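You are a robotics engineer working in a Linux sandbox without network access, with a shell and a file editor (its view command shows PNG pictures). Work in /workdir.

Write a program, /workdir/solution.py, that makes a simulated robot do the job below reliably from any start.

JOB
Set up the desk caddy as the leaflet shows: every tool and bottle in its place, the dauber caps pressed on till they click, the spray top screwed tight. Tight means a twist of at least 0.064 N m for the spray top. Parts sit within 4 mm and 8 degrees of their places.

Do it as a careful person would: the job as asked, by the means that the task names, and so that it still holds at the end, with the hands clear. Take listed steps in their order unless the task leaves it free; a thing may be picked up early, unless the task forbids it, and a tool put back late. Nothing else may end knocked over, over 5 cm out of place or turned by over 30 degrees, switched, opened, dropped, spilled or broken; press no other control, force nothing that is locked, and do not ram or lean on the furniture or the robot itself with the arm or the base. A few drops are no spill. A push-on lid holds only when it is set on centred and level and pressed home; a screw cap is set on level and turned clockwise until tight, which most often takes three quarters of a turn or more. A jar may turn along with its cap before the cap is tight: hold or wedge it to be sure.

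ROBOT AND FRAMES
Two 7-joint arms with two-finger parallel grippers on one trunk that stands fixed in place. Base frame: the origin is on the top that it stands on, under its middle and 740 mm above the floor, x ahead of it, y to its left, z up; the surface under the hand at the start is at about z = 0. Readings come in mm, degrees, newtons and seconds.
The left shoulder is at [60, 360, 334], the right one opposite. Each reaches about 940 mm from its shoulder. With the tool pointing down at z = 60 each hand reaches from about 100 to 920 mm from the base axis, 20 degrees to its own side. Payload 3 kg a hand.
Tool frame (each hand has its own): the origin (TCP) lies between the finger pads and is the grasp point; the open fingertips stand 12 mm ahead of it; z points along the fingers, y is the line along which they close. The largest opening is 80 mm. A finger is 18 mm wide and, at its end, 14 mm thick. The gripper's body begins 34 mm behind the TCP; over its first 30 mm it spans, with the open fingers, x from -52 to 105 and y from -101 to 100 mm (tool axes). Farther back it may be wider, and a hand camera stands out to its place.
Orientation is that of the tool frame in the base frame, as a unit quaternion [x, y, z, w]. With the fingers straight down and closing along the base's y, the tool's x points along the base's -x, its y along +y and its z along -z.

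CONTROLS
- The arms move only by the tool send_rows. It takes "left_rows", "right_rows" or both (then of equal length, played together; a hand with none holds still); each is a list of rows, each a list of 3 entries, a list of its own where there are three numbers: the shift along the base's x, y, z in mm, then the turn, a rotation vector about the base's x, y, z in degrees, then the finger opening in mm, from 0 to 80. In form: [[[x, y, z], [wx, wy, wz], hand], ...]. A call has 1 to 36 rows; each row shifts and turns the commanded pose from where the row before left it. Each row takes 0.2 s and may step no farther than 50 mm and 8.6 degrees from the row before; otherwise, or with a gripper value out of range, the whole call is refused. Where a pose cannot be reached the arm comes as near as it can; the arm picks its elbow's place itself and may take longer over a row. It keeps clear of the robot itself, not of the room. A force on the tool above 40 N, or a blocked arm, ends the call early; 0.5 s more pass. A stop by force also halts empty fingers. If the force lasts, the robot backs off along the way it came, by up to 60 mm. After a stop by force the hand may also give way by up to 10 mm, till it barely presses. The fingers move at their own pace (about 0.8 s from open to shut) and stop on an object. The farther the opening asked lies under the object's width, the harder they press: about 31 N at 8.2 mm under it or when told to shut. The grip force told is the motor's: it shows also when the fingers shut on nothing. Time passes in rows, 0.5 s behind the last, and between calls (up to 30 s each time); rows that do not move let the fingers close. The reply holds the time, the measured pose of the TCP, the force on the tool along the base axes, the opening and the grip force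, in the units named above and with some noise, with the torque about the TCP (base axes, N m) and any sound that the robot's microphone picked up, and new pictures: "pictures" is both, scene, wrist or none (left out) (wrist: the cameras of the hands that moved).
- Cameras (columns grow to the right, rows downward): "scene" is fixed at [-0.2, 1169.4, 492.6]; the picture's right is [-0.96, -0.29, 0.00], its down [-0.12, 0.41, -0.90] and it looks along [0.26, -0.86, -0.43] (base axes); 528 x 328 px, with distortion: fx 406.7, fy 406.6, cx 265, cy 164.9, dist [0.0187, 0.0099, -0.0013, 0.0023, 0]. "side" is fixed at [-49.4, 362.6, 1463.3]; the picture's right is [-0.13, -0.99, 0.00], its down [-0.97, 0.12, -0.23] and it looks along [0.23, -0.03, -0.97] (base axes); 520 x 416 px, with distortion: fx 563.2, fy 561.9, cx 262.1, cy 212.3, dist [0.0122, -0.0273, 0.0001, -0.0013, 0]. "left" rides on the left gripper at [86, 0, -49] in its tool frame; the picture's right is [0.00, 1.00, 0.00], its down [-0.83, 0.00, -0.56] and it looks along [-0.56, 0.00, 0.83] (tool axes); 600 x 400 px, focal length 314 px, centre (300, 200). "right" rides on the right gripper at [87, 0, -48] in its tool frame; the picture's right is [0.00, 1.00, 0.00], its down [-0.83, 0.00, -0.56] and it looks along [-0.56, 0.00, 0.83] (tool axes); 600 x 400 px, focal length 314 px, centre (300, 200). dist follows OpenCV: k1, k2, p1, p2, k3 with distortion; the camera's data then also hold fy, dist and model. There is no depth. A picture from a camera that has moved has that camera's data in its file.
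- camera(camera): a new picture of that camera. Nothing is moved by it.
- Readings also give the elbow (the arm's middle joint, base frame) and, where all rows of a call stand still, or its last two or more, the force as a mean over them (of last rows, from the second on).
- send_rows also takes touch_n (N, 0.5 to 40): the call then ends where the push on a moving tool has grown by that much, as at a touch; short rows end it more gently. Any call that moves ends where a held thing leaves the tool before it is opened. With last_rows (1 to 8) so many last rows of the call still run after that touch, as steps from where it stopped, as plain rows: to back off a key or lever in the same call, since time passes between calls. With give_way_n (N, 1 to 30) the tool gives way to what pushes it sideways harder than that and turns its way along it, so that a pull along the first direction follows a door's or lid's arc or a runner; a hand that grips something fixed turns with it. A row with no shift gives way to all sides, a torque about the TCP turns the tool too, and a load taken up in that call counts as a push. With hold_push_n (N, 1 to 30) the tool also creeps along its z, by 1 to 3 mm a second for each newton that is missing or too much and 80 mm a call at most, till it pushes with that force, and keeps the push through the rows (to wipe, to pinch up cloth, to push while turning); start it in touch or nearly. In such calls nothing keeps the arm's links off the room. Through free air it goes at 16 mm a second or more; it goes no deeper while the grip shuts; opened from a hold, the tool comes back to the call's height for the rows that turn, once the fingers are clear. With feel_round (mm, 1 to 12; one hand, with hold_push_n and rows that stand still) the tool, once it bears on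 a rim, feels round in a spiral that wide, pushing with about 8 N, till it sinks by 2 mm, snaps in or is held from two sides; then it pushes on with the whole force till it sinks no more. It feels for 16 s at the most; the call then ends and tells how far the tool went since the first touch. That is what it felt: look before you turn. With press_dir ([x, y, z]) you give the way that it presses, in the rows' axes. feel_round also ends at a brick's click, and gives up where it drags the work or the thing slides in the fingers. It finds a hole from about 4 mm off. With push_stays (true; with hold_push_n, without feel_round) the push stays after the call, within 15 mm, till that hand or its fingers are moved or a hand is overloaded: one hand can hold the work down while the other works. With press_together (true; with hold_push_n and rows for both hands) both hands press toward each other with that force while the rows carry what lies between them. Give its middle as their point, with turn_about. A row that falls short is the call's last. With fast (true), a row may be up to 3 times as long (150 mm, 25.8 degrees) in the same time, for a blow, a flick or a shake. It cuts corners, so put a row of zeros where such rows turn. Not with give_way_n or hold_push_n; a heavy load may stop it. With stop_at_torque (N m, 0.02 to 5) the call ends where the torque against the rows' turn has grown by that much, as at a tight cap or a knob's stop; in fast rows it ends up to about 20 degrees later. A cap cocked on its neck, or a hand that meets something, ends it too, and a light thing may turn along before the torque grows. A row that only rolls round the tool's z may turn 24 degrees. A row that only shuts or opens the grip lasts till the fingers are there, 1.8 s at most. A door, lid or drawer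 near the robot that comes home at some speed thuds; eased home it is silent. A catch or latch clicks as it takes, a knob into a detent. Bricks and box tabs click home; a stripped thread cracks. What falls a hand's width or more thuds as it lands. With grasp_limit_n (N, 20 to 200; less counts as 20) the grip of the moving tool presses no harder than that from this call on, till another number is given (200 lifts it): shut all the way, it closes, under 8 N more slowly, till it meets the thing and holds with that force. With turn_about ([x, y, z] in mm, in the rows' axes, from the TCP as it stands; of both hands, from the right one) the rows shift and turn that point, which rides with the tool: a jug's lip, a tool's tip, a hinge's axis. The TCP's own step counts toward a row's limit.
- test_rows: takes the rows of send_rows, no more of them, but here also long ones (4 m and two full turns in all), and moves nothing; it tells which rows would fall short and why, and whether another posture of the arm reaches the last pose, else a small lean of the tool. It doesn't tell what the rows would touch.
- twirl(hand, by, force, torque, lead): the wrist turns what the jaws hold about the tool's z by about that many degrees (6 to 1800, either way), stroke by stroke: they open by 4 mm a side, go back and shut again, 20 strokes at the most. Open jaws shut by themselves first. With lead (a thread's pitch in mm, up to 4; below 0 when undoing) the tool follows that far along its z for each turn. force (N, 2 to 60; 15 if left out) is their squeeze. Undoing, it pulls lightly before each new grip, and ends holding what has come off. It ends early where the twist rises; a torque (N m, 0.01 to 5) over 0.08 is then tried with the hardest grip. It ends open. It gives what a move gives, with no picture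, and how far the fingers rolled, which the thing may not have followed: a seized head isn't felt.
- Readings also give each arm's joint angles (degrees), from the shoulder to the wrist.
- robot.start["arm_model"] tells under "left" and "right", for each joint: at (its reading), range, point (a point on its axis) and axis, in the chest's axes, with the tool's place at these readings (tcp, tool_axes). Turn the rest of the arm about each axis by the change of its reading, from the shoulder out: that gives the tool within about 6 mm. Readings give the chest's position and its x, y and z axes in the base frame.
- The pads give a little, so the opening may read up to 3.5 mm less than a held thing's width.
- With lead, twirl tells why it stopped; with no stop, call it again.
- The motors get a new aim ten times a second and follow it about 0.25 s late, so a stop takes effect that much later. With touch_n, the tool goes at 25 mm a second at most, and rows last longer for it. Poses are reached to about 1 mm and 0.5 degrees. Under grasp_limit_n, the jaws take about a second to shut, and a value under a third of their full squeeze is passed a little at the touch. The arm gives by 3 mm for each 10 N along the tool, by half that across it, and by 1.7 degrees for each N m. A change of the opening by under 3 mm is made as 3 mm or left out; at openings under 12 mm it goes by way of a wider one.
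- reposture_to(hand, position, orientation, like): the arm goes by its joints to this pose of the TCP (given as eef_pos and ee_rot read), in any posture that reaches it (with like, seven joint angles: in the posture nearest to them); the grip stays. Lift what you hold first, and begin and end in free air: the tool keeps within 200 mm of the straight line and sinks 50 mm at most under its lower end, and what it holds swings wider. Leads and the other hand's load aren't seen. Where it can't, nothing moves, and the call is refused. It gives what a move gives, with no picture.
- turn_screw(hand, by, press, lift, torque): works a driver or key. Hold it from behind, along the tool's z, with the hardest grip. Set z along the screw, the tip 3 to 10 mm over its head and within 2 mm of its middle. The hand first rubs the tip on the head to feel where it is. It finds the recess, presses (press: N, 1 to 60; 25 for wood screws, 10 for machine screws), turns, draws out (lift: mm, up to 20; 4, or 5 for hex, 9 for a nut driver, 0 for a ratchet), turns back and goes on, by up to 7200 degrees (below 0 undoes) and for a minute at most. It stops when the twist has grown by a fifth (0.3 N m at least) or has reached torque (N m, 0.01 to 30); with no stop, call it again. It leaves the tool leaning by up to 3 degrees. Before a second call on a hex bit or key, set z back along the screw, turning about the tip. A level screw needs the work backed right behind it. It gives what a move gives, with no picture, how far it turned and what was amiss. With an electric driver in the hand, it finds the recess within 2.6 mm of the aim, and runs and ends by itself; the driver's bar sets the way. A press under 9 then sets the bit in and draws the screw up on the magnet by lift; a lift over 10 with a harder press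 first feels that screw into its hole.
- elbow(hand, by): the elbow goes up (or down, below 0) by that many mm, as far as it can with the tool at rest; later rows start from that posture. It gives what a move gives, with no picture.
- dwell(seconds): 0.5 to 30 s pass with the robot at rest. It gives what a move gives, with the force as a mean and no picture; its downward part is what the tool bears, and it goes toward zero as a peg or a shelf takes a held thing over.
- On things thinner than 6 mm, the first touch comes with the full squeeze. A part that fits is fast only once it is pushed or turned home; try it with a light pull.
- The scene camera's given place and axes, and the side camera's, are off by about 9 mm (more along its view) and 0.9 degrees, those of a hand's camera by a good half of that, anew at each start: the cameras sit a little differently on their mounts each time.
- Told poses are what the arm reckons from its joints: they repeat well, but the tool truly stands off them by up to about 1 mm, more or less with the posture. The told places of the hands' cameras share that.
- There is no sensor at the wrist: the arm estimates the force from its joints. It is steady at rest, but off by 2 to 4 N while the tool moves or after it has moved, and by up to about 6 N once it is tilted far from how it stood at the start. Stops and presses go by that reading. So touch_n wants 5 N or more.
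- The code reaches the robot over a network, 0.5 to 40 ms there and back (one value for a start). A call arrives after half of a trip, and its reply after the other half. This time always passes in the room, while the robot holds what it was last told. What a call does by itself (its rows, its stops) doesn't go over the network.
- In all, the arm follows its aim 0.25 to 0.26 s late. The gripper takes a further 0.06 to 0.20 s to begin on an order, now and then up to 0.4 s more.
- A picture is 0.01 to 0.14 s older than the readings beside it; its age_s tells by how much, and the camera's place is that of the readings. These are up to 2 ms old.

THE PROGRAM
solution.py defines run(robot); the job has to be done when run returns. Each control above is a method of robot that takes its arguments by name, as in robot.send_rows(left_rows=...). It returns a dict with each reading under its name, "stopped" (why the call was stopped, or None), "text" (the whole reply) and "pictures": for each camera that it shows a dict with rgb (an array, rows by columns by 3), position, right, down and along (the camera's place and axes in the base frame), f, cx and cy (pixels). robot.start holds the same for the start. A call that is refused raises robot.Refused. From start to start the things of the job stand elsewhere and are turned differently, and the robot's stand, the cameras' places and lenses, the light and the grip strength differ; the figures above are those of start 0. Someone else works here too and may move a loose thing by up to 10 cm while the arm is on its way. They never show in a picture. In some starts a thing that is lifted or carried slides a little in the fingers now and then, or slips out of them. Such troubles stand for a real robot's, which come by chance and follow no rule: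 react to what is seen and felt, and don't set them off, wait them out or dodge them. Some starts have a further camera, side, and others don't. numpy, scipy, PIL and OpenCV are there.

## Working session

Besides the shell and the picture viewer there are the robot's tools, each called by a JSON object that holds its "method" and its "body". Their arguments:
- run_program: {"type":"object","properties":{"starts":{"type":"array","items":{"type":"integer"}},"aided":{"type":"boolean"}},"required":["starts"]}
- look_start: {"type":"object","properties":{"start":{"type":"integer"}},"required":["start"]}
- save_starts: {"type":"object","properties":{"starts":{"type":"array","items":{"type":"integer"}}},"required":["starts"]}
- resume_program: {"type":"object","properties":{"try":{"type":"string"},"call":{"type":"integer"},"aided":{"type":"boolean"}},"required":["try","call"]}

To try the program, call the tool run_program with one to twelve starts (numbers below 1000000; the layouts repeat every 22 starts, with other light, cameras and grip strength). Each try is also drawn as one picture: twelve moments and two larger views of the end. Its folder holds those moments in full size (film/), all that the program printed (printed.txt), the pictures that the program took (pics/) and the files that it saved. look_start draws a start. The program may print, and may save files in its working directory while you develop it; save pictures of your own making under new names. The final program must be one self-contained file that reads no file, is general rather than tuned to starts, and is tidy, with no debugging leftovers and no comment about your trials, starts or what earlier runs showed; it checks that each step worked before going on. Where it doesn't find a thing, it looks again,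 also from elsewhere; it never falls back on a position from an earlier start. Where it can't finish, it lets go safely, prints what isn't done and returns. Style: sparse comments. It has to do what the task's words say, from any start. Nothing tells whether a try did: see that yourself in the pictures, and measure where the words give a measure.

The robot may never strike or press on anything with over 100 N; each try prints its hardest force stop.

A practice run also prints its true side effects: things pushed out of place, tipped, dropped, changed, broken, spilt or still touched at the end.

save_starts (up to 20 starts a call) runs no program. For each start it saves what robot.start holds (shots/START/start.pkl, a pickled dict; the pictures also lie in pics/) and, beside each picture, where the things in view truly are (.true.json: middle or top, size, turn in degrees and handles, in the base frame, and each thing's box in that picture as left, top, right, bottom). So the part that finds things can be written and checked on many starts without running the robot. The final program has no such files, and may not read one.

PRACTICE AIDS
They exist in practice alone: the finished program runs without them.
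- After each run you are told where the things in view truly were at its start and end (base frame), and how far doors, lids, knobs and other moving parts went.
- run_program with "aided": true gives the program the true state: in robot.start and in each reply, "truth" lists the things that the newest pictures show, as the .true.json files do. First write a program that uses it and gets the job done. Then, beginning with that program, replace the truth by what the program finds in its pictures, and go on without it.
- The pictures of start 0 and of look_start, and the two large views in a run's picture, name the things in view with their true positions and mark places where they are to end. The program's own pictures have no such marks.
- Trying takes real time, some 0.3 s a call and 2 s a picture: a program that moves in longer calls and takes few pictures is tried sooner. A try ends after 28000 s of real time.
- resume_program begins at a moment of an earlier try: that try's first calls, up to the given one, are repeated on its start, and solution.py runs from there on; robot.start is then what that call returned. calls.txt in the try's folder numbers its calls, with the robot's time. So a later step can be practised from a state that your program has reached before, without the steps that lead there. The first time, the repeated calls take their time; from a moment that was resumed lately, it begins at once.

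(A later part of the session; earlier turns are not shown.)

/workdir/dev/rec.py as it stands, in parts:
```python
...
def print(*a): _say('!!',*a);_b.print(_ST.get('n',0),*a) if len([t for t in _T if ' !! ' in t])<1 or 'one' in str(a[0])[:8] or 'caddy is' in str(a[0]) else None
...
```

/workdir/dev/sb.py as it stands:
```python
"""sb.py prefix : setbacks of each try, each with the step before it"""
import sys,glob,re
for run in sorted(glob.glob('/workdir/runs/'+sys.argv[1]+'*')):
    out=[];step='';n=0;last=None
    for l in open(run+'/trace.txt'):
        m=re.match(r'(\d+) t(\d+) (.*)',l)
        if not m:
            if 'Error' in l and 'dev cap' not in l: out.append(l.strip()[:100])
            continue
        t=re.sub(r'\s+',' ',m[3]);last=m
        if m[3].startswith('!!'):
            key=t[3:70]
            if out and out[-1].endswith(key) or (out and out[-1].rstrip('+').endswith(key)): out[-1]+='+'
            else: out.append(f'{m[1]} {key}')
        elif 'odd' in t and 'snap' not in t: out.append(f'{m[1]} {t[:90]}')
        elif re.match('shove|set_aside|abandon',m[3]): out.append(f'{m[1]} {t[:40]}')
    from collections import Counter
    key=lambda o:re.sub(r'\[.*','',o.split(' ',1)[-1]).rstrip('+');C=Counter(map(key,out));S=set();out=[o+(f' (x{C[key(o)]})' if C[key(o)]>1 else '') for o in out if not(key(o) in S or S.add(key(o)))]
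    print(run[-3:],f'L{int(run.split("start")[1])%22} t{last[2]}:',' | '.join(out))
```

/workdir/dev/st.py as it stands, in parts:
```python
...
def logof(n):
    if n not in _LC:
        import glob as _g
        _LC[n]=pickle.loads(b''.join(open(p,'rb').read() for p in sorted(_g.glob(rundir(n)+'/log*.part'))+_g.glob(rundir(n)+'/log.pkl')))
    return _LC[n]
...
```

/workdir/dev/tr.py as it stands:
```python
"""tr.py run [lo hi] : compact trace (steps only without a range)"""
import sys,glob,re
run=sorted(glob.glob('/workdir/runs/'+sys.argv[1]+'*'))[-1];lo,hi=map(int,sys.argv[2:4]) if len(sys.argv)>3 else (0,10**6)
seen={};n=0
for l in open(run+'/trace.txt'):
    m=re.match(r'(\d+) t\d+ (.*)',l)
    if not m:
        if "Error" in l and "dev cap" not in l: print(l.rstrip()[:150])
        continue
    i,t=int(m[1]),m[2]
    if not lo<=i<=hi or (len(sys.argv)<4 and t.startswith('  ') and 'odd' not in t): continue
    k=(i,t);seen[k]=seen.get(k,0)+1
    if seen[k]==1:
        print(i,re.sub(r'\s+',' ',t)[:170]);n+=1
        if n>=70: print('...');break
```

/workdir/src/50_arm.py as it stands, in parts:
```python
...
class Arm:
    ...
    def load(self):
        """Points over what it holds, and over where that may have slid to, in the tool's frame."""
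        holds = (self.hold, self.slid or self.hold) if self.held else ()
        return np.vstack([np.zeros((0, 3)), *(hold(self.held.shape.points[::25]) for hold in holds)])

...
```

```bash
cd /workdir/dev && python sb.py 050 2>&1 | cut -c1-220 | head -120; python t_tw.py 050
```

```text
472 L10 t3530: 214 first cap: the right hand finds no way there+++ | 467 second cap: it won't go in+ | 1352 ruler: the right hand finds no way there+ | 1996 The caddy is set up.
473 L11 t1307: 770 The caddy is set up.
474 L12 t1488: 903 The caddy is set up.
475 L13 t1267: 762 The caddy is set up.
476 L14 t1693: 65 set_aside spray top | 241 second cap: it won't go in | 956 The caddy is set up.
477 L15 t1698: 118 teal dauber: it slipped out of the right hand | 260 third cap: it won't go in | 741 mop brush: it isn't where it was+ | 967 The caddy is set up.
478 L16 t1497: 608 cup: it isn't where it was | 950 The caddy is set up.
479 L17 t1676: 68 set_aside spray top | 198 first cap: it won't go in | 255 third cap: the left hand met something | 655 dome brush: it isn't where it was | 1021 The caddy is set up.
480 L18 t1697: 67 set_aside spray top | 273 third cap: it won't go in+ | 1010 The caddy is set up.
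481 L19 t1995: 68 set_aside spray top | 421 scrubber: it slipped out of the left hand | 758 detail brush: it has shifted in the fingers+ | 828 detail brush: it won't go in | 972  odd {'heard': 'thud'} | 972 creaser: it s
482 L20 t1485: 942 The caddy is set up.
483 L21 t2026: 201 second cap: it isn't where it was | 293  odd {'heard': 'thud'} (x2) | 293 third cap: it slipped out of the right hand | 357 third cap: the third cap is nowhere to be seen+ | 497 scrubber: it slipped ou
```

View /workdir/view/a.png

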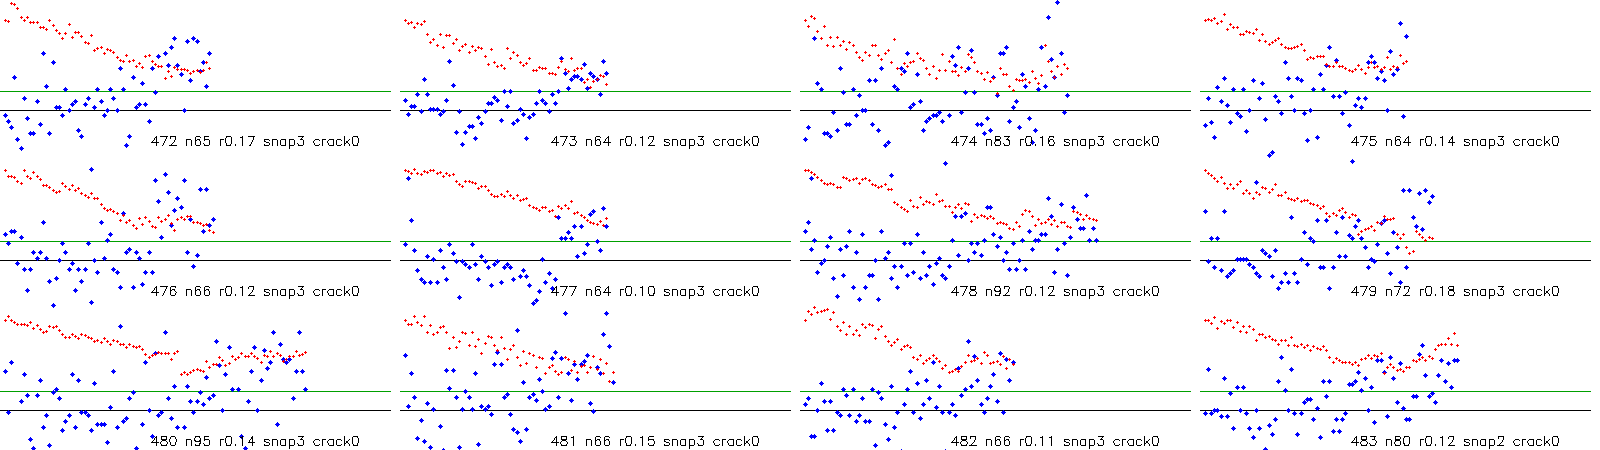

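```bash
cd /workdir/dev && python sb.py 050 2>&1 | grep "^481\|^483" | cut -c1-900; python tr.py 050_start483 270 420 | cut -c1-200 | head -70; cat sv.py | head -30
```

```text
481 L19 t1995: 68 set_aside spray top | 421 scrubber: it slipped out of the left hand | 758 detail brush: it has shifted in the fingers+ | 828 detail brush: it won't go in | 972  odd {'heard': 'thud'} | 972 creaser: it slipped out of the right hand | 1131 The caddy is set up.
483 L21 t2026: 201 second cap: it isn't where it was | 293  odd {'heard': 'thud'} (x2) | 293 third cap: it slipped out of the right hand | 357 third cap: the third cap is nowhere to be seen+ | 497 scrubber: it slipped out of the left hand | 1167 third cap: no hand gets at it+ | 1198 Not done: third cap
273  travel right [ 182. -562. 41.] c7.0 q[-100, 16, 19, 161, -138, -2, -109]
274  sight third cap [ 1. -1.2 0. ] -0.0 0.92
276  feel False left [ 0.1 -0.1 -0.2] F[ 2. -1. 0.]
278  hold [0.1 0.1 0.3] [-0. -0.1 -0. ] like 0.97 own w 31.2 suspect [-3.5 0.4 3.1]
278 insert third cap right s21 b8 y-195 c3.9
279  test row 1 (row 1: joint 5, 6 at its end (1 is at the shoulder); short by 227.0 mm 
280  test row 1 (row 1: joint 5, 6 at its end (1 is at the shoulder); short by 202.0 mm 
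281  test row 1 (row 1: joint 5, 6 at its end (1 is at the shoulder); short by 176.0 mm 
282  test row 1 (row 1: joint 5, 6 at its end (1 is at the shoulder); short by 152.0 mm 
283  test row 1 (row 1: joint 5, 6 at its end (1 is at the shoulder); short by 127.0 mm 
284  test row 1 (row 1: joint 5, 6 at its end (1 is at the shoulder); short by 102.0 mm 
285  test row 1 (row 1: joint 5, 6 at its end (1 is at the shoulder); short by 77.0 mm a
286  test row 1 (row 1: joint 5, 6 at its end (1 is at the shoulder); short by 52.0 mm a
287  test row 1 (row 1: joint 5, 6 at its end (1 is at the shoulder); short by 27.0 mm a
293  odd {'heard': 'thud'}
293 !! third cap: it slipped out of the right hand
295 seek third cap
305  travel right [ 112. -656. 165.] c1.1 q[-85, 3, -6, 144, 18, 79, 13]
311  travel right [ 300. -469. 159.] c2.7 q[-8, 11, 6, 145, -30, 91, -12]
312  find third cap None 0.00
317  travel right [ 92. -896. 199.] c3.8 q[-90, 23, 0, 106, 8, 79, -167]
318  find third cap None 0.00
318  find third cap [ 363.1 -292.1 30. ] y-0.0 t0 0.28
318  find third cap [ 368.5 -312.3 46.1] y-118.5 t90 0.35
318  find third cap [ 368.2 -283. 30.1] y134.5 t90 0.32
318  find third cap [ 207.1 -280.9 22.1] y-100.5 t90 0.06
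323  travel right [ 203. -755. 380.] c0.0 q[-69, -24, -1, 136, 0, 68, 0]
357  find third cap [ 554.9 -764.9 0. ] y-0.0 t0 0.15
357  find third cap None 0.00
357  find third cap [ 348.7 -286.7 46.1] y-2.1 t90 0.21
357  find third cap [265.1 70. 36.1] y-106.1 t90 0.13
357  find third cap [248.7 77.3 30.1] y80.7 t90 0.12
357  find third cap [416.5 -61.1 22.1] y-88.6 t90 0.12
357 !! third cap: the third cap is nowhere to be seen
357 seek third cap
362  travel right [ 114. -636. 178.] c1.0 q[-85, -9, -10, 155, 25, 71, 23]
365  travel right [ -15. -591. 137.] c3.7 q[-111, 22, -28, 148, 45, 99, 2]
366  find third cap None 0.00
372  travel right [ 325. -430. 253.] c2.7 q[2, -4, 8, 146, -32, 100, -22]
373  find third cap None 0.00
373  find third cap [ 360.4 -303.3 36.1] y102.6 t90 0.09
373  find third cap [ 385.7 -274.2 22.1] y35.7 t90 0.23
378  travel right [ 204. -755. 379.] c0.0 q[-68, -24, -2, 136, -1, 68, 0]
412  find third cap [ 552.8 -768.4 0. ] y0.0 t0 0.17
412  find third cap None 0.00
412  find third cap [ 365.3 -230.7 46.1] y-178.9 t90 0.20
412  find third cap [265.2 152.7 36.1] y3.5 t90 0.14
412  find third cap [414.3 -45.4 30.1] y-93.7 t90 0.12
412  find third cap [261.6 133.2 22.1] y73.9 t90 0.12
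412 !! third cap: the third cap is nowhere to be seen
412 take spritz bottle left s80 b0 y0 c1.6 at [ 398.3 -354.9 0. ] y-0.0 t0
"""sv.py cols scale[/box] run:i[-j][:names] ...  draws the model's outlines (after the call's processing)"""
import sys; sys.path.insert(0,'/workdir/dev')
from st import *
ims=[];lab=[];sc,_,box=sys.argv[2].partition('/');sc=float(sc)
for a in sys.argv[3:]:
    n,i,*rest=a.split(':');lo,_,hi=i.partition('-')
    for i in [i for i in picidx(n) if int(lo)<=i<=int(hi or lo)]:
        j=state(n,i,True);W=j.world;v=j.view;held=[x.held for x in j.arms];mid=None
        im=cv2.resize(v.rgb[...,::-1],None,fx=sc,fy=sc,interpolation=cv2.INTER_CUBIC)
        for t in W.things.values():
            if t.pose is None or t.name=='leaflet' or (rest and not any(t.name.startswith(x) for x in rest[0].split(','))): continue
            if rest and t.name.startswith(rest[0].split(',')[0]): mid=(v.project(t.centre)[0]+.5)*sc
            P=outline(t.shape,t.pose,v,W.relief(*held,t,clutter=False).hides if t not in held else None)[0]
            for u in ((v.project(P)[0]+.5)*sc).astype(int):
                if u.min()>=0: im[u[1]:u[1]+1+(sc>2.4),u[0]:u[0]+1+(sc>2.4)]=(0,0,255) if t in held else (0,255,255)
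        if box:
            mid=np.clip(mid if mid is not None else (0,0),0,im.shape[1::-1]);im=cv2.getRectSubPix(im,(int(box),)*2,(int(mid[0])+.5,int(mid[1])+.5))[::-1,::-1]
        ims.append(np.ascontiguousarray(im));lab.append(f'{n[-3:]}:{i}{j.arm.name[0]}')
mosaic(ims,'/workdir/view/a.png',int(sys.argv[1]),1,lab)
```

View /workdir/runs/050_start483/film.png

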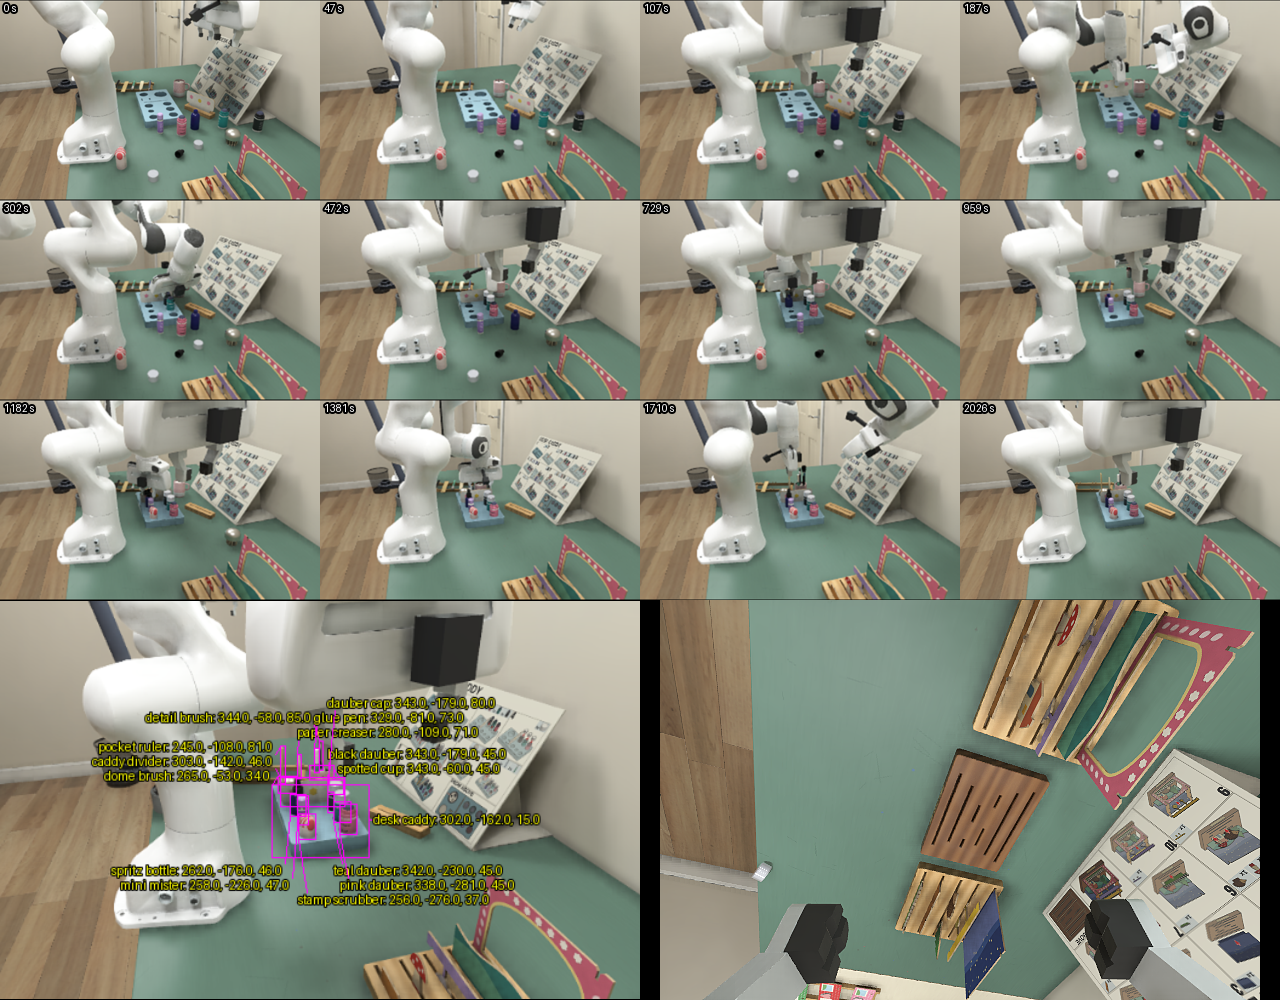

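```bash
cd /workdir/dev && cat st.py | head -50; python - <<'E'
from st import *
L=load('050_start483')
for i in range(270,296):
    r=L[i];c=r.get('call')
    if 'refused' in r: print(i,c[0],'refused',r['refused'][:100]);continue
    if c[0]=='test_rows': continue
    print(i,c[0],'t%.1f'%r['clock'],np.round(r['right_eef_pos']),np.round(r['right_joint angles']),r['right_width'],r.get('stopped'))
E
```

```text
from v import *
class _R:
    class Refused(Exception): pass
    def test_rows(s,**k): return {'text':''}
_LC={}
def rundir(n): return sorted(glob.glob('/workdir/runs/'+n+'*'))[-1]
def logof(n):
    if n not in _LC:
        import glob as _g
        _LC[n]=pickle.loads(b''.join(open(p,'rb').read() for p in sorted(_g.glob(rundir(n)+'/log*.part'))+_g.glob(rundir(n)+'/log.pkl')))
    return _LC[n]
def state(n,i,after=False):
    """job with readings after call i and the world as before it (or before the next call)"""
    L=logof(n);r=_R();r.start=L[0];j=Job(r);rd=j.arms[0].readings
    for x in L[:i+1]: rd.update({k:v for k,v in x.items() if k!='pictures'})
    w=L[min(i+after,len(L)-1)]['world'];W=j.world;W.wall=w['wall'];P=lambda a:a and Pose(*a)
    for name,(p,h,f) in w['things'].items(): W[name].pose,W[name].host,W[name].fast=P(p),h and W[h],f
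    W.clutter=np.kron(L[0]['clutter'],np.ones((5,5),np.float32));W.bulk=np.kron(L[0]['bulk'],np.ones((5,5)))>0
    for a in j.arms:
        e,t,h,hold,tk,a.opening=w['arms'][a.name];a.camera.error,a.camera.tables=P(e),(list(t) if isinstance(t,list) else [np.array(L[40]['world']['arms'][a.name][1])]*6)
        a.held,a.hold,a.taken=h and W[h],P(hold),tk and tuple(map(P,tk))
        if a.held: a.held.pose=a.pose@a.hold
    j.arm=j.view=None
    for a in j.arms:
        p=(L[i].get('pictures') or {}).get(a.name)
        if p: j.arm,j.view=a,a.view({'pictures':{a.name:{**p,'rgb':cv2.imdecode(p['rgb'],1)}}})
    j.rec=L[i];return j
def picidx(n): return [i for i,r in enumerate(logof(n)) if i and set(r.get('pictures') or ())&set(HANDS)]
def views_of(n,lo,hi):
    out=[]
    for i in picidx(n):
        if lo<=i<=hi:
            j=state(n,i,True);out.append(j.view.without(*j.lookout.backdrop(j.arm),edge=1))
    return outTraceback (most recent call last):
  File "<stdin>", line 2, in <module>
  File "/workdir/dev/lg.py", line 6, in load
    L=pickle.load(open(f'{run}/log.pkl','rb'))
                  ~~~~^^^^^^^^^^^^^^^^^^^^^^^
FileNotFoundError: [Errno 2] No such file or directory: '050_start483/log.pkl'
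```

```bash
cd /workdir && cat src/70_pilot.py
```

```text
# ---------------------------------------------------------------- getting about

Route = namedtuple("Route", "cost station rise swings sink")
# the room that a way by the joints keeps: to a joint's end, the arm's base, the other arm and the things
AMPLE = np.array([6.0, 20, 50, 24])
CEILING = 430


class Router:
    """Finds ways for one arm from where it is."""

    def __init__(self, planner, arm, opening, ceiling):
        self.planner, self.arm, self.beside = planner, arm, planner.other(arm).posture
        self.relief, self.cloud = planner.world.relief(arm.held), arm.cloud(opening)[::2]
        self.kit = planner.world.relief_of(SEATS, arm.held)
        self.rises = self.perches(arm.pose, arm.posture, ceiling)

    def low_routes(self, stations, hover):
        """Ways by rows, no higher than need be."""
        arm, cloud, relief = self.arm, self.cloud, self.relief
        start, share = arm.pose, np.linspace(0, 1, 13)
        routes, paths = [], []
        for station in stations:
            goal = station.tool
            short = twist(goal.R @ start.R.T)
            for sweep in (short, short - 360 * np.sign(short)):
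                if abs(sweep) > 300:
                    continue
                R = rz(sweep * share) @ rotmat(share[:, None] * rotvec(rz(-sweep) @ goal.R @ start.R.T)) @ start.R
                around = cloud @ R.transpose(0, 2, 1)
                for bulge in (0, 90, 200, -90):
                    p = start.p + share[:, None] * (goal.raised(hover).p - start.p)
                    p[:, 0] += bulge * np.sin(np.pi * share)
                    swept = around + p[:, None]
                    kit = self.kit.height(swept, 24)
                    needs = [((np.maximum(relief.height(swept, margin), kit) - around[..., 2]).max() + 22, price)
                             for margin, price in ((24, 0), (8, 2), (4, 5))]
                    price, cruise = min((price + need / 60, need) for need, price in needs)
                    if cruise < 480:
                        p[:, 2] = np.maximum(p[:, 2], cruise)
                        cost = station.cost - station.strain + price + abs(sweep) / 150 + abs(bulge) / 120
                        across = [Pose(*pose) for pose in zip(p, R)]
                        routes.append(Route(cost, station, [across[0], *across, across[-1], goal.raised(hover)], (), ()))
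                        paths.append([start.towards(across[0], 0.5), *across,
                                      *(across[-1].towards(goal, s) for s in (0.35, 0.7, 1))])
        if not routes:
            return []
        q, strain = np.tile(arm.posture, (len(routes), 1)), []
        for poses in zip(*paths):
            q, ok = arm.chain.solve(q, np.array([a.p for a in poses]), np.array([a.R for a in poses]), 4)
            strain.append(self.planner.strain(arm, q, relief, self.beside) + np.where(ok, 0, np.inf))
        strain = 0.7 * strain[-1] + 0.3 * np.max(strain, 0)
        return [route._replace(cost=route.cost + s) for route, s in zip(routes, strain) if np.isfinite(s)]

    def leeway(self, q):
        """The room that each posture leaves, as in AMPLE."""
        chain, hand, k = self.arm.chain, np.full(len(q), -np.inf), np.arange(len(q))
        (p, R), balls = chain.tool(q), chain.balls(q)
        points = self.cloud @ R.transpose(0, 2, 1).astype(np.float32) + p[:, None].astype(np.float32)
        for margin in (24, 14, 8, 4, 0):
            k = k[hand[k] < margin]
            above = (points[k, :, 2] - self.relief.height(points[k], margin)).min(1)
            hand[k] = np.maximum(hand[k], np.minimum(margin, 0.6 * above))
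        gaps = own_gap(balls, self.relief), self.planner.gap_between(self.arm, balls, self.beside)
        return np.minimum(AMPLE, np.c_[(chain.slack(q), *gaps, hand)])

    def perches(self, pose, posture, ceiling=CEILING):
        """The poses and postures straight above this one that leave the hand most room."""
        tools, q = [pose], posture[None]
        for z in np.arange(pose.p[2] + 25, ceiling, 25):
            higher, ok = self.arm.chain.posture_near(q[-1], pose.at_height(z))
            if not ok:
                break
            tools, q = [*tools, pose.at_height(z)], np.vstack([q, higher])
        room = self.leeway(q)
        reached = np.logical_and.accumulate((room > np.minimum(room[0], AMPLE * 0.6) - 1)[:, :3].all(1))
        best = np.flatnonzero(reached & (room[:, 3] >= room[reached, 3].max()))
        return [(tools[k], q[k]) for k in best[::-2] if all(apart(q[k], bad) > 60 for bad in self.arm.refused) or k == 0]

    def passage(self, ends):
        """A test of straight ways by the joints. Near the ends it puts up with as little room as these have."""
        least, up = self.leeway(ends) - AMPLE / 20, self.arm.pose.R[2]
        level = min(0.6, (self.arm.chain.tool(ends)[1][:, 2] @ up).min() - 0.3) if self.arm.held else -2
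        refused = np.reshape(self.arm.refused, (-1, 7))

        def free(q):
            far = apart(q[:, None], ends)
            need = np.minimum(AMPLE, (least + AMPLE * np.maximum(0, far - 40)[..., None] / 400).min(1))
            shunned = (apart(q[:, None], refused) < np.minimum(far.min(1, keepdims=True), 250)).any(1)
            return (self.leeway(q) >= need).all(1) & (self.arm.chain.tool(q)[1][:, 2] @ up > level) & ~shunned

        def clear(a, b):
            a, b = np.broadcast_arrays(a, b)
            ok, pieces = free(b), 2
            while (k := np.flatnonzero(ok & (apart(a, b) > 10 * pieces))).size:
                shares = np.arange(1, pieces, 2)[:, None, None] / pieces
                ok[k] = free((a[k] + shares * (b - a)[k]).reshape(-1, 7)).reshape(-1, len(k)).all(0)
                pieces *= 2
            return ok

        return clear

    def search(self, starts, goals, clear):
        """Grows ways at random from both ends till two of them meet; gives the postures on it, or None."""
        chain, trees = self.arm.chain, [[[q] for q in ends] for ends in (starts, goals)]
        for side in (0, 1) * 25:
            tips, others = (np.array([way[-1] for way in trees[k]]) for k in (side, 1 - side))
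            u = DICE.random((3, 90, 1))
            aims = starts[0] + (1.4 * u[0] - 0.2) * (goals[0] - starts[0])
            raised = aims * (1, 0, 0, 0, 0, 0, 1) + (0, -20, 0, 135, 0, 65, 0) + np.outer(aims[:, 2], (0.7, 0, 0, 0, 0, 0, 0))
            aims += np.sqrt(u[1]) * (raised - aims) + DICE.normal(0, 25, aims.shape)
            k = apart(aims[:, None], tips).argmin(1)
            k[::2] = DICE.integers(len(tips), size=45)
            aims[::2] = tips[k[::2]] + DICE.normal(0, 40, (45, 7))
            aims = np.clip(aims, chain.low + (8, 8, 8, 30, 8, 8, 8), chain.high - 8) - tips[k]
            new = tips[k] + aims * np.minimum(1, 30 * 40 ** u[2] / apart(aims, 0)[:, None])
            ways = [[*trees[side][i], q] for i, q, ok in zip(k, new, clear(tips[k], new)) if ok]
            if ways:
                new = np.array([way[-1] for way in ways])
                k = (apart(new[:, None], others) * DICE.uniform(1, 1.5, (len(new), len(others)))).argmin(1)
                whole = [way + trees[1 - side][i][::-1] for way, i, ok in zip(ways, k, clear(new, others[k])) if ok]
                if whole:
                    return np.array(min(whole, key=lambda way: apart(np.diff(way, axis=0), 0).sum()))[::1 - 2 * side]
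                trees[side] += ways
        return None

    def hops(self, a, b):
        """The way by the joints from a to b, cut at (pose, posture) into pieces that keep near a straight line.

        Where the arm is cramped they are short, so that the robot doesn't choose a way of its own."""
        chain, q = self.arm.chain, np.linspace(a, b, 9)
        (p, R), balls = chain.tool(q), chain.balls(q)
        straight = norm(p - np.linspace(p[0], p[-1], 9)).max() < 170 and p[:, 2].min() > p[[0, -1], 2].min() - 30
        cramped = (chain.slack(q).min() < 12 or ball_gaps(balls, balls, BALL_LINKS >= 5, BALL_LINKS <= 2).min() < 80
                   or self.planner.gap_between(self.arm, balls, self.beside).min() < 90)
        if straight and not (cramped and apart(a, b) > 260):
            return [(Pose(p[-1], R[-1]), b)]
        return self.hops(a, q[4]) + self.hops(q[4], b)

    def high_route(self, station, hover, searching):
        """A way by the joints, above everything, which ends in the station's own posture."""
        above = station.tool.raised(hover)
        sinks = self.perches(above, self.arm.chain.posture_near(station.posture, above)[0])
        if not self.rises or not sinks:
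            return None
        starts, goals = (np.array([q for _, q in perches]) for perches in (self.rises, sinks))
        clear = self.passage(np.vstack([starts, goals]))
        height = 150 if self.arm.held else 250
        pairs = sorted(product(self.rises, sinks), key=lambda pair: sum(abs(tool.p[2] - height) for tool, _ in pair))
        pairs = np.array([(a, b) for (_, a), (_, b) in pairs])
        way = next(iter(pairs[clear(pairs[:, 0], pairs[:, 1])]), None)
        way = self.search(starts, goals, clear) if way is None and searching else way
        if way is None:
            return None
        rise, stops, turns = self.rises[apart(starts, way[0]).argmin()][0], [], 0
        while len(way) > 1:
            skip = 1 + np.flatnonzero(clear(way[:1], way[1:])).max(initial=0)
            stops, way, turns = stops + self.hops(way[0], way[skip]), way[skip:], turns + 1.3
        return Route(station.cost + (10 if self.arm.held else 4) + turns, station, [rise], stops, [above])

    def routes(self, stations, hover, by_rows, by_joints):
        now = self.arm.pose.R
        near = sorted(stations, key=lambda s: s.cost + norm(rotvec(s.tool.R @ now.T)) / 120)
        routes = self.low_routes(near[:by_rows * (5 if by_joints else 30)], hover)
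        for station in stations[:3 * by_joints]:
            if station.cost + 5 < min((route.cost for route in routes), default=np.inf):
                routes += filter(None, [self.high_route(station, hover, not routes)])
        return sorted(routes, key=lambda route: route.cost)


class Pilot:
    def __init__(self, planner):
        self.planner = planner

    def park(self, arm, far=False):
        berth = arm.far_berth if far else arm.berth
        if abs(arm.posture - berth.posture).max() > 15:
            self.travel(arm, [berth], alone=False, by_rows=False)

    def make_way(self, arm, stations, hover):
        """Parks the other arm, and this one first if that is needed for it."""
        other, postures = self.planner.other(arm), [arm.posture]
        for station, up in product(stations[:2], (0, hover, hover + APPROACH) if hover else (0,)):
            postures.append(arm.chain.posture_near(station.posture, station.tool.raised(up))[0])
        balls = arm.chain.balls(np.array(postures))
        near, far = (self.planner.crowding(arm, balls, berth.posture) for berth in (other.berth, other.far_berth))
        for order in ([], [arm]):
            with suppress(NoWay):
                for first in order:
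                    self.park(first)
                return self.park(other, far=(near > far + FAR_COST).any())

    def travel(self, arm, stations, hover=0.0, opening=None, alone=True, by_rows=True):
        """Takes the hand to hover over the best of these stations that it finds a way to, and gives that station."""
        if alone and stations:
            self.make_way(arm, stations, hover)
        arm.refused.clear()
        for k, ways in enumerate([(by_rows, True), *[(True, False), (False, True)] * 2, (True, True)]):
            ceiling = arm.ceiling(CEILING) if k and ways[1] else CEILING
            routes = Router(self.planner, arm, opening, ceiling).routes(stations, hover, *ways)[:6]
            route = next((route for route in routes
                          if arm.can_glide(*route.rise, *([] if route.swings else [route.station.tool]))), None)
            failed = [route.station] if route else stations[:3 * ways[1]]
            if route:
                arm.glide(*route.rise, opening=opening)
                if not route.swings:
                    return route.station
                if not all(arm.swing(*stop, piecemeal=True) for stop in route.swings):
                    continue
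                if arm.can_glide(*route.sink, route.station.tool):
                    arm.glide(*route.sink, opening=opening)
                    return route.station
            self.planner.barred += [(arm, station.tool) for station in failed]
            stations = [s for s in stations if not any(alike(s.tool.p, s.tool.R, bad.tool) for bad in failed)] or stations
        self.planner.barred.append((arm, stations[0].tool))
        raise NoWay(f"the {arm.name} hand finds no way there")
```

```bash
cd /workdir/dev && python - <<'E'
from st import *
L=logof('050_start483')
for i in range(270,296):
    r=L[i];c=r.get('call')
    if 'refused' in r: print(i,c[0],'refused',r['refused'][:100]);continue
    if c[0]=='test_rows': continue
    print(i,c[0],'t%.1f'%r['clock'],np.round(r['right_eef_pos']),np.round(r['right_joint angles']),r['right_width'],r.get('stopped'))
# all drops in the recent batches: where and in which kind of call
import glob,os
for d in sorted(glob.glob('/workdir/runs/04[89]_*')+glob.glob('/workdir/runs/050_*')):
    tr=open(d+'/trace.txt').read().splitlines() if os.path.exists(d+'/trace.txt') else []
    for t in tr:
        if 'slipped' in t: print(d[-12:],t)
E
python tr.py 050_start472 150 520 | cut -c1-170 | grep -v "test row\|sight\|  hold\|feel" | head -90
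```

```text
270 reposture_to t496.9 [ 193. -511.  152.] [ -54.  -12.  -18.  166. -156.  -25.  -82.] 41.8 None
271 reposture_to t497.9 [ 180. -562.  117.] [ -56.   -1.  -16.  159. -161.  -19.  -75.] 41.8 None
273 send_rows t499.8 [ 182. -562.   41.] [-100.   16.   19.  161. -138.   -2. -109.] 41.8 None
274 send_rows t500.7 [ 182. -562.   42.] [-100.   16.   19.  161. -138.   -2. -109.] 41.8 None
276 send_rows t502.8 [ 182. -564.   22.] [-106.   21.   24.  159. -142.    2. -107.] 41.8 None
277 send_rows t503.7 [ 182. -564.   22.] [-106.   21.   24.  159. -142.    2. -107.] 31.2 None
278 send_rows t506.0 [ 180. -564.   42.] [-102.   16.   21.  160. -139.   -2. -108.] 31.2 None
290 send_rows t517.2 [ 180. -564.  117.] [ -63.   -0.  -10.  159. -159.  -19.  -77.] 31.5 None
291 reposture_to t518.2 [ 172. -537.  102.] [ -63.    2.  -10.  161. -157.  -19.  -86.] 31.2 None
292 reposture_to t519.2 [ 176. -573.  152.] [ -65.  -10.  -15.  162. -155.  -21.  -96.] 31.2 None
293 reposture_to t520.5 [ 175. -594.  201.] [ -64.  -22.  -21.  163. -155.  -22. -102.] 0.0 stopped (right hand): the held thing left the tool; the commanded pose is now the measured one
294 send_rows t521.6 [ 175. -595.  201.] [ -64.  -22.  -21.  163. -155.  -22. -102.] 20.1 None
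295 dwell t527.1 [ 175. -595.  201.] [ -64.  -22.  -21.  163. -155.  -22. -102.] 20.1 None
048_start452 281 t536 !! mister: it slipped out of the right hand
048_start454 217 t382 !! pink dauber: it slipped out of the right hand
048_start455 350 t789 !! spray top: it slipped out of the right hand
048_start456 288 t519 !! mister: it slipped out of the right hand
048_start459 637 t1058 !! dome brush: it slipped out of the left hand
049_start463 390 t621 !! spritz bottle: it slipped out of the right hand
049_start468 248 t469 !! spritz bottle: it slipped out of the right hand
049_start468 330 t645 !! spray top: it slipped out of the left hand
049_start470 819 t1353 !! ruler: it slipped out of the left hand
050_start477 118 t277 !! teal dauber: it slipped out of the right hand
050_start481 421 t766 !! scrubber: it slipped out of the left hand
050_start481 972 t1685 !! creaser: it slipped out of the right hand
050_start483 293 t520 !! third cap: it slipped out of the right hand
050_start483 497 t873 !! scrubber: it slipped out of the left hand
159  travel right [ -15. -105. 38.] c4.9 q[54, 16, 32, 162, -121, 6, 100]
164 insert first cap right s14 b-7 y-255 c3.2
169  travel left [-304. 570. 380.] c0.0 q[-142, -25, -7, 137, -3, 68, 3]
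214 !! first cap: the right hand finds no way there
214 put_down first cap right [ 480. -200. 0.] y135.0 t0
219  travel left [203. 754. 380.] c0.0 q[-69, -24, -1, 137, -1, 68, 0]
...
```

```bash
cd /workdir && grep -v "test row\|sight\|  hold\|feel\|  travel\|  find" runs/050_start472/trace.txt | cut -c1-150 | head -90
```

```text
38 t57   calibrate [[-3.1, 1.8, 7.6, -0.4, -0.5, 0.2], [5.0, -2.6, 2.2, 0.4, 0.7, 0.1]][253.  278.9  -0. ] y-90.4 t0
38 t57   calibrate [[-3.1, 1.8, 7.6, -0.4, -0.5, 0.2], [4.9, -2.6, 2.1, 0.4, 0.7, 0.1]][253.  279.1  -0. ] y-90.4 t0
45 t90   calibrate [[-3.4, 1.7, 7.7, -0.5, -0.4, 0.2], [4.5, -2.7, 2.2, 0.3, 0.9, 0.0]][253.3 280.1  -0. ] y-90.4 t0
58 t115   calibrate [[-3.4, 1.7, 7.7, -0.5, -0.4, 0.2], [4.5, -2.8, 2.2, 0.3, 0.9, 0.0]][253.4 279.9  -0. ] y-90.4 t0
58 t115 take divider right s68 b0 y0 c3.1 at [370.9 220.4   4. ] y-87.6 t0
71 t166 insert divider right s68 b0 y-180 c2.4
87 t208   aim [  1.5  -0.7 -48.4] [0.1 0.6 0. ] False
91 t217 take black dauber right s55 b-15 y0 c2.4 at [234.1 -86.4   0. ] y0.0 t0
98 t232 insert black dauber right s55 b-15 y-90 c0.2
106 t245   aim [  1.5  -1.2 -48.4] [ 0.1  0.  -0. ] True
110 t254 take teal dauber right s63 b0 y0 c0.3 at [374.8 -43.8   0. ] y-0.0 t0
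117 t265 insert teal dauber right s63 b0 y-255 c0.0
120 t270   aim [ -0.9   0.9 -48.6] [ 0.2 -0.3 -0. ] True
124 t279 take pink dauber right s66 b-30 y0 c6.9 at [122.3 228.2   0. ] y0.0 t0
131 t293 insert pink dauber right s67 b-30 y-225 c0.1
134 t299   aim [  1.   -0.9 -48.6] [-0.1 -0.1  0. ] True
139 t308 take first cap right s14 b-8 y0 c10.1 at [ -14.7 -104.6    0. ] y-0.0 t0
164 t348 insert first cap right s14 b-7 y-255 c3.2
214 t353 !! first cap: the right hand finds no way there
214 t353 put_down first cap right [ 480. -200.    0.] y135.0 t0
264 t394 !! first cap: the right hand finds no way there
264 t394 put_down first cap right [160.  60.   0.] y0.0 t0
309 t394 !! first cap: the right hand finds no way there
309 t394 put_down first cap right [400. -80.   0.] y0.0 t0
354 t394 !! first cap: the right hand finds no way there
354 t394 put_down first cap right [ 440. -140.    0.] y0.0 t0
393 t530 refused reposture_to it found no way there; nothing moved
412 t557 take first cap right s18 b15 y0 c5.2 at [ 440.  -139.8    0. ] y-0.0 t0
423 t571 insert first cap right s18 b15 y-15 c3.0
431 t581   aim [ -0.9   1.2 -37.5] [-0.2 -0.2 -0. ] True
435 t589 press first cap
441 t604   bear [295.1 266.4 102.3] F[ 0.  1. 12.] Tz0.03
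442 t605   bear [295.5 266.6 102.2] F[-1.  1. 14.] Tz0.06
443 t606   bear [295.3 266.7 102. ] F[-0.  0. 16.] Tz0.05
444 t607   odd {'heard': 'snap'}
444 t607   bear [295.2 266.8 101.2] F[-2. -2. 19.] Tz0.01
447 t610 take second cap right s18 b-15 y0 c5.9 at [278.3  94.5   0. ] y0.0 t0
454 t622 insert second cap right s18 b-15 y-240 c3.0
462 t632   aim [  1.2   1.5 -37.1] [-0.2  0.  -0. ] True
467 t658 !! second cap: it won't go in
467 t658 insert second cap right s17 b-15 y-240 c3.0
470 t663   aim [  1.4  -0.3 -37.4] [0.2 0.2 0. ] True
475 t688 !! second cap: it won't go in
475 t688 insert second cap right s17 b-15 y-240 c3.0
478 t694   aim [ -1.   -0.1 -37.1] [ 0.1 -0.2 -0. ] True
484 t712 seek second cap
490 t727   seek [296.7 214.5  71.5] y-90.2 t0
490 t727 press second cap
495 t736   bear [297.2 215.1 102.6] F[0. 0. 7.] Tz-0.14
496 t737   bear [297.3 215.  102.5] F[-0.  1.  9.] Tz-0.13
497 t738   bear [297.1 215.3 102.4] F[ 0.  0. 12.] Tz-0.14
498 t739   bear [297.6 215.6 102.3] F[-0. -0. 14.] Tz-0.12
499 t740   bear [297.6 216.  102.5] F[-0. -1. 17.] Tz-0.11
500 t741   bear [297.6 216.2 102.3] F[-1. -1. 20.] Tz-0.16
501 t742   bear [297.5 216.4 102.3] F[-1. -1. 22.] Tz-0.17
502 t743   bear [297.5 216.4 102.3] F[-1. -1. 22.] Tz-0.16
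503 t744   odd {'heard': 'snap'}
503 t744   bear [297.3 216.2 101.1] F[-2. -2. 23.] Tz-0.07
506 t746 take third cap right s22 b15 y0 c5.9 at [376.1  67.6   0. ] y0.0 t0
513 t759 insert third cap right s21 b15 y-225 c1.0
516 t764   aim [ -0.5  -1.6 -36.8] [ 0.5 -0.   0. ] True
522 t791 press third cap
527 t801   bear [298.  166.5 102.6] F[ 0. -1.  6.] Tz0.0
528 t802   bear [298.1 167.  102.5] F[ 0. -1.  8.] Tz0.02
529 t802   bear [298.3 166.9 102.4] F[-0. -0. 11.] Tz0.09
530 t803   bear [298.2 167.1 102.3] F[ 0. -1. 13.] Tz0.07
531 t804   bear [298.4 167.9 102.1] F[-0. -2. 17.] Tz0.07
532 t805   bear [298.5 167.8 102. ] F[-0. -2. 19.] Tz0.1
533 t806   odd {'heard': 'snap'}
533 t806   bear [298.2 167.2 101.3] F[-0. -4. 20.] Tz0.2
535 t808 take spritz bottle right s80 b-15 y0 c3.9 at [195.4 -22.9   0. ] y-0.0 t0
542 t820 insert spritz bottle right s79 b-15 y-150 c2.4
558 t853   aim [ -0.5   0.8 -47.7] [ 0.6 -0.2  0. ] False
563 t864 take mister right s76 b-15 y0 c1.2 at [376.4  10.7   0. ] y-0.0 t0
578 t884 insert mister right s77 b-15 y-240 c0.0
581 t889   aim [  0.1   0.4 -48.4] [-0.3 -0.  -0. ] True
585 t898 take scrubber right s50 b-15 y0 c3.0 at [134.7 153.2   0. ] y-0.0 t0
592 t910 insert scrubber right s50 b-15 y-195 c1.0
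595 t918   aim [ -0.6  -1.6 -48.5] [ 0.1 -0.2  0. ] True
599 t926 take spray top right s18 b-60 y0 c23.2 at [506.1 -51.7  15. ] y2.4 t105
606 t942 put_down spray top right [360. -20.   0.] y0.0 t0
615 t988 take spray top right s22 b0 y0 c6.9 at [357.7  -7.1   0. ] y0.0 t0
622 t1003 insert spray top right s21 b-0 y-105 c3.8
630 t1015   aim [ -1.8   0.4 -31.1] [ 0.2 -0.1 -0. ] True
632 t1021 screw 
636 t1022   bear [215.1 265.8 100.7] F[0. 1. 7.] Tz-0.1
637 t1023   bear [215.  266.1 100.7] F[0. 0. 9.] Tz-0.12
638 t1024   bear [215.1 265.9 100.6] F[-0.  1. 10.] Tz-0.08
639 t1025   bear [215.  266.7 100.7] F[ 0. -1. 12.] Tz-0.08
640 t1026   bear [215.  266.7 100.6] F[ 0. -1. 14.] Tz-0.07
```

```bash
cd /workdir && grep -v "test row\|sight\|  hold\|feel\|  travel\|  find\|  bear\|  aim" runs/050_start472/trace.txt | cut -c1-130 | awk '$1>700' | head -120
```

```text
951 t1335   screw (True, array([-0.1 , -0.05, -0.06, -0.09, -0.06, -0.02,  0.13,  0.08,  0.12]))
951 t1335 take dome brush right s38 b30 y0 c14.1 at [21.  97.2  0. ] y0.0 t0
958 t1350 put_down dome brush right [220. -20.   0.] y0.0 t0
972 t1399 take dome brush left s41 b45 y0 c11.4 at [220.  -18.8   0. ] y0.0 t0
985 t1426 insert dome brush left s41 b45 y15 c4.2
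992 t1441 take cup right s62 b0 y-140 c6.5 at [399.8 346.7  -0. ] y-66.9 t0
1012 t1478 insert cup right s62 b1 y-140 c4.7
1027 t1501 seek cup
1041 t1520   seek [293.1 374.1   6. ] y-89.6 t0
1041 t1520 take glue pen left s90 b-60 y0 c8.4 at [222.4 645.5  19.6] y-154.1 t90
1065 t1551 insert glue pen left s90 b-60 y-90 c0.0
1086 t1600 take detail brush left s90 b-60 y0 c11.6 at [302.2 682.4  18.8] y-154.0 t90
1093 t1614 insert detail brush left s90 b-60 y-90 c1.0
1117 t1668 take mop brush left s70 b90 y0 c27.4 at [141.4 605.5  20. ] y-154.0 t90
1133 t1690 hand_over mop brush left s70 b90 y90 -> s118 b-68 y45
1162 t1729 insert mop brush right s118 b-68 y45 c3.0
1187 t1778 take creaser left s60 b-75 y90 c39.7 at [260.8 664.5  16.5] y-154.1 t90
1204 t1806 hand_over creaser left s60 b-75 y90 -> s108 b-15 y-90
1223 t1834 insert creaser right s108 b-15 y-90 c23.0
1264 t1897 take ruler left s80 b-90 y90 c43.1 at [181.6 626.   15.5] y-154.1 t90
1292 t1934 put_down ruler left [480.  605.    1.5] y0.0 t90
1303 t1959 take ruler left s80 b90 y-90 c58.5 at [481.1 605.2   1.5] y0.5 t90
1310 t1972 put_down ruler left [480.  605.    1.5] y0.0 t90
1316 t1993 take ruler left s80 b90 y-90 c61.7 at [480.  604.7   1.5] y-0.3 t90
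1323 t2004 hand_over ruler left s80 b90 y-90 -> s123 b30 y90
1343 t2036 insert ruler right s124 b30 y90 c33.0
1352 t2043 !! ruler: the right hand finds no way there
1352 t2043 hand_over ruler right s124 b30 y90 -> s80 b-90 y90
1375 t2079 put_down ruler left [393.  -73.    1.5] y45.0 t90
1386 t2110 take ruler left s80 b-90 y90 c66.5 at [396.4 -73.6   1.5] y45.8 t90
1393 t2121 put_down ruler left [393.  -73.    1.5] y45.0 t90
1399 t2143 take ruler left s80 b-90 y90 c70.5 at [393.7 -73.2   1.5] y45.3 t90
1406 t2154 put_down ruler left [393.  -73.    1.5] y45.0 t90
1412 t2177 take ruler left s80 b-90 y90 c74.5 at [393.  -73.7   1.5] y44.7 t90
1419 t2188 put_down ruler left [393.  -73.    1.5] y45.0 t90
1425 t2210 take ruler left s80 b-90 y90 c78.5 at [393.6 -72.    1.5] y45.2 t90
1432 t2222 put_down ruler left [393.  -73.    1.5] y45.0 t90
1438 t2244 take ruler left s80 b-90 y90 c82.5 at [393.7 -72.8   1.5] y45.2 t90
1445 t2255 put_down ruler left [393.  -73.    1.5] y45.0 t90
1451 t2277 take ruler left s80 b-90 y90 c86.5 at [392.6 -73.4   1.5] y44.8 t90
1458 t2288 put_down ruler left [393.  -73.    1.5] y45.0 t90
1464 t2311 take ruler left s80 b-90 y90 c90.5 at [393.8 -73.    1.5] y45.2 t90
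1471 t2322 put_down ruler left [393.  -73.    1.5] y45.0 t90
1477 t2344 take ruler left s80 b-90 y90 c94.5 at [392.8 -72.4   1.5] y45.2 t90
1484 t2355 put_down ruler left [393.  -73.    1.5] y45.0 t90
1490 t2378 take ruler left s80 b-90 y90 c98.5 at [394.3 -72.6   1.5] y45.2 t90
1497 t2388 put_down ruler left [393.  -73.    1.5] y45.0 t90
1503 t2410 take ruler left s80 b-90 y90 c102.5 at [393.  -73.3   1.5] y45.2 t90
1510 t2421 put_down ruler left [393.  -73.    1.5] y45.0 t90
1516 t2443 take ruler left s80 b-90 y90 c106.5 at [394.7 -74.3   1.5] y45.2 t90
1523 t2454 put_down ruler left [393.  -73.    1.5] y45.0 t90
1529 t2477 take ruler left s80 b-90 y90 c110.5 at [393.5 -73.    1.5] y45.1 t90
1536 t2488 put_down ruler left [393.  -73.    1.5] y45.0 t90
1542 t2510 take ruler left s80 b-90 y90 c114.5 at [393.4 -73.4   1.5] y45.1 t90
1549 t2521 put_down ruler left [393.  -73.    1.5] y45.0 t90
1555 t2543 take ruler left s80 b-90 y90 c118.5 at [392.8 -73.3   1.5] y45.1 t90
1562 t2554 put_down ruler left [393.  -73.    1.5] y45.0 t90
1568 t2576 take ruler left s80 b-90 y90 c122.5 at [393.8 -73.6   1.5] y45.0 t90
1575 t2587 put_down ruler left [393.  -73.    1.5] y45.0 t90
1581 t2610 take ruler left s80 b-90 y90 c126.5 at [394.2 -72.9   1.5] y44.9 t90
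1588 t2621 put_down ruler left [393.  -73.    1.5] y45.0 t90
1594 t2632 take ruler left s80 b-90 y90 c61.7 at [393.4 -72.6   1.5] y45.1 t90
1601 t2644 hand_over ruler left s80 b-90 y90 -> s123 b30 y90
1619 t2671 insert ruler right s124 b30 y90 c33.0
1629 t2683 !! ruler: the right hand finds no way there
1629 t2683 hand_over ruler right s124 b30 y90 -> s80 b-90 y90
1653 t2721 put_down ruler left [393.  -73.    1.5] y45.0 t90
1664 t2751 take ruler left s80 b-90 y90 c134.5 at [392.8 -73.8   1.5] y44.5 t90
1671 t2762 put_down ruler left [393.  -73.    1.5] y45.0 t90
1677 t2785 take ruler left s80 b-90 y90 c138.5 at [393.4 -73.    1.5] y45.2 t90
1684 t2796 put_down ruler left [393.  -73.    1.5] y45.0 t90
1690 t2819 take ruler left s80 b-90 y90 c142.5 at [393.7 -73.5   1.5] y45.2 t90
1697 t2830 put_down ruler left [393.  -73.    1.5] y45.0 t90
1703 t2853 take ruler left s80 b-90 y90 c146.5 at [393.8 -72.6   1.5] y45.2 t90
1710 t2865 put_down ruler left [393.  -73.    1.5] y45.0 t90
1716 t2887 take ruler left s80 b-90 y90 c150.5 at [393.5 -73.1   1.5] y44.9 t90
1723 t2899 put_down ruler left [393.  -73.    1.5] y45.0 t90
1729 t2922 take ruler left s80 b-90 y90 c154.5 at [394.3 -73.7   1.5] y45.1 t90
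1736 t2933 put_down ruler left [393.  -73.    1.5] y45.0 t90
1742 t2956 take ruler left s80 b-90 y90 c158.5 at [393.1 -73.6   1.5] y45.1 t90
1749 t2967 put_down ruler left [393.  -73.    1.5] y45.0 t90
1755 t2990 take ruler left s80 b-90 y90 c162.5 at [392.2 -74.    1.5] y44.7 t90
1762 t3001 put_down ruler left [393.  -73.    1.5] y45.0 t90
1768 t3025 take ruler left s80 b-90 y90 c166.5 at [393.8 -72.9   1.5] y45.2 t90
1775 t3036 put_down ruler left [393.  -73.    1.5] y45.0 t90
1781 t3059 take ruler left s80 b-90 y90 c170.5 at [394.2 -73.3   1.5] y45.2 t90
1788 t3070 put_down ruler left [393.  -73.    1.5] y45.0 t90
1794 t3093 take ruler left s80 b-90 y90 c174.5 at [393.6 -73.8   1.5] y45.2 t90
1801 t3104 put_down ruler left [393.  -73.    1.5] y45.0 t90
1807 t3127 take ruler left s80 b-90 y90 c178.5 at [392.2 -73.6   1.5] y44.7 t90
1814 t3138 put_down ruler left [393.  -73.    1.5] y45.0 t90
1820 t3160 take ruler left s80 b-90 y90 c182.5 at [393.4 -72.8   1.5] y45.2 t90
1827 t3172 put_down ruler left [393.  -73.    1.5] y45.0 t90
1833 t3195 take ruler left s80 b-90 y90 c186.5 at [393.6 -73.5   1.5] y45.2 t90
1840 t3206 put_down ruler left [393.  -73.    1.5] y45.0 t90
1846 t3230 take ruler left s80 b-90 y90 c190.5 at [393.8 -72.3   1.5] y45.1 t90
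1853 t3241 put_down ruler left [393.  -73.    1.5] y45.0 t90
1859 t3265 take ruler left s80 b-90 y90 c194.5 at [392.9 -73.2   1.5] y45.0 t90
1866 t3276 put_down ruler left [393.  -73.    1.5] y45.0 t90
1872 t3299 take ruler left s80 b-90 y90 c198.5 at [392.6 -72.4   1.5] y45.1 t90
1879 t3310 put_down ruler left [393.  -73.    1.5] y45.0 t90
1885 t3332 take ruler left s80 b-90 y90 c202.5 at [392.3 -72.7   1.5] y45.0 t90
1892 t3343 put_down ruler left [393.  -73.    1.5] y45.0 t90
1898 t3355 inspect 
1908 t3382 take ruler left s80 b-90 y90 c61.7 at [393.2 -73.1   1.5] y45.1 t90
1915 t3394 hand_over ruler left s80 b-90 y90 -> s123 b30 y90
1936 t3420 insert ruler right s123 b30 y90 c31.0
1970 t3492 inspect 
1996 t3530 !! The caddy is set up.
```

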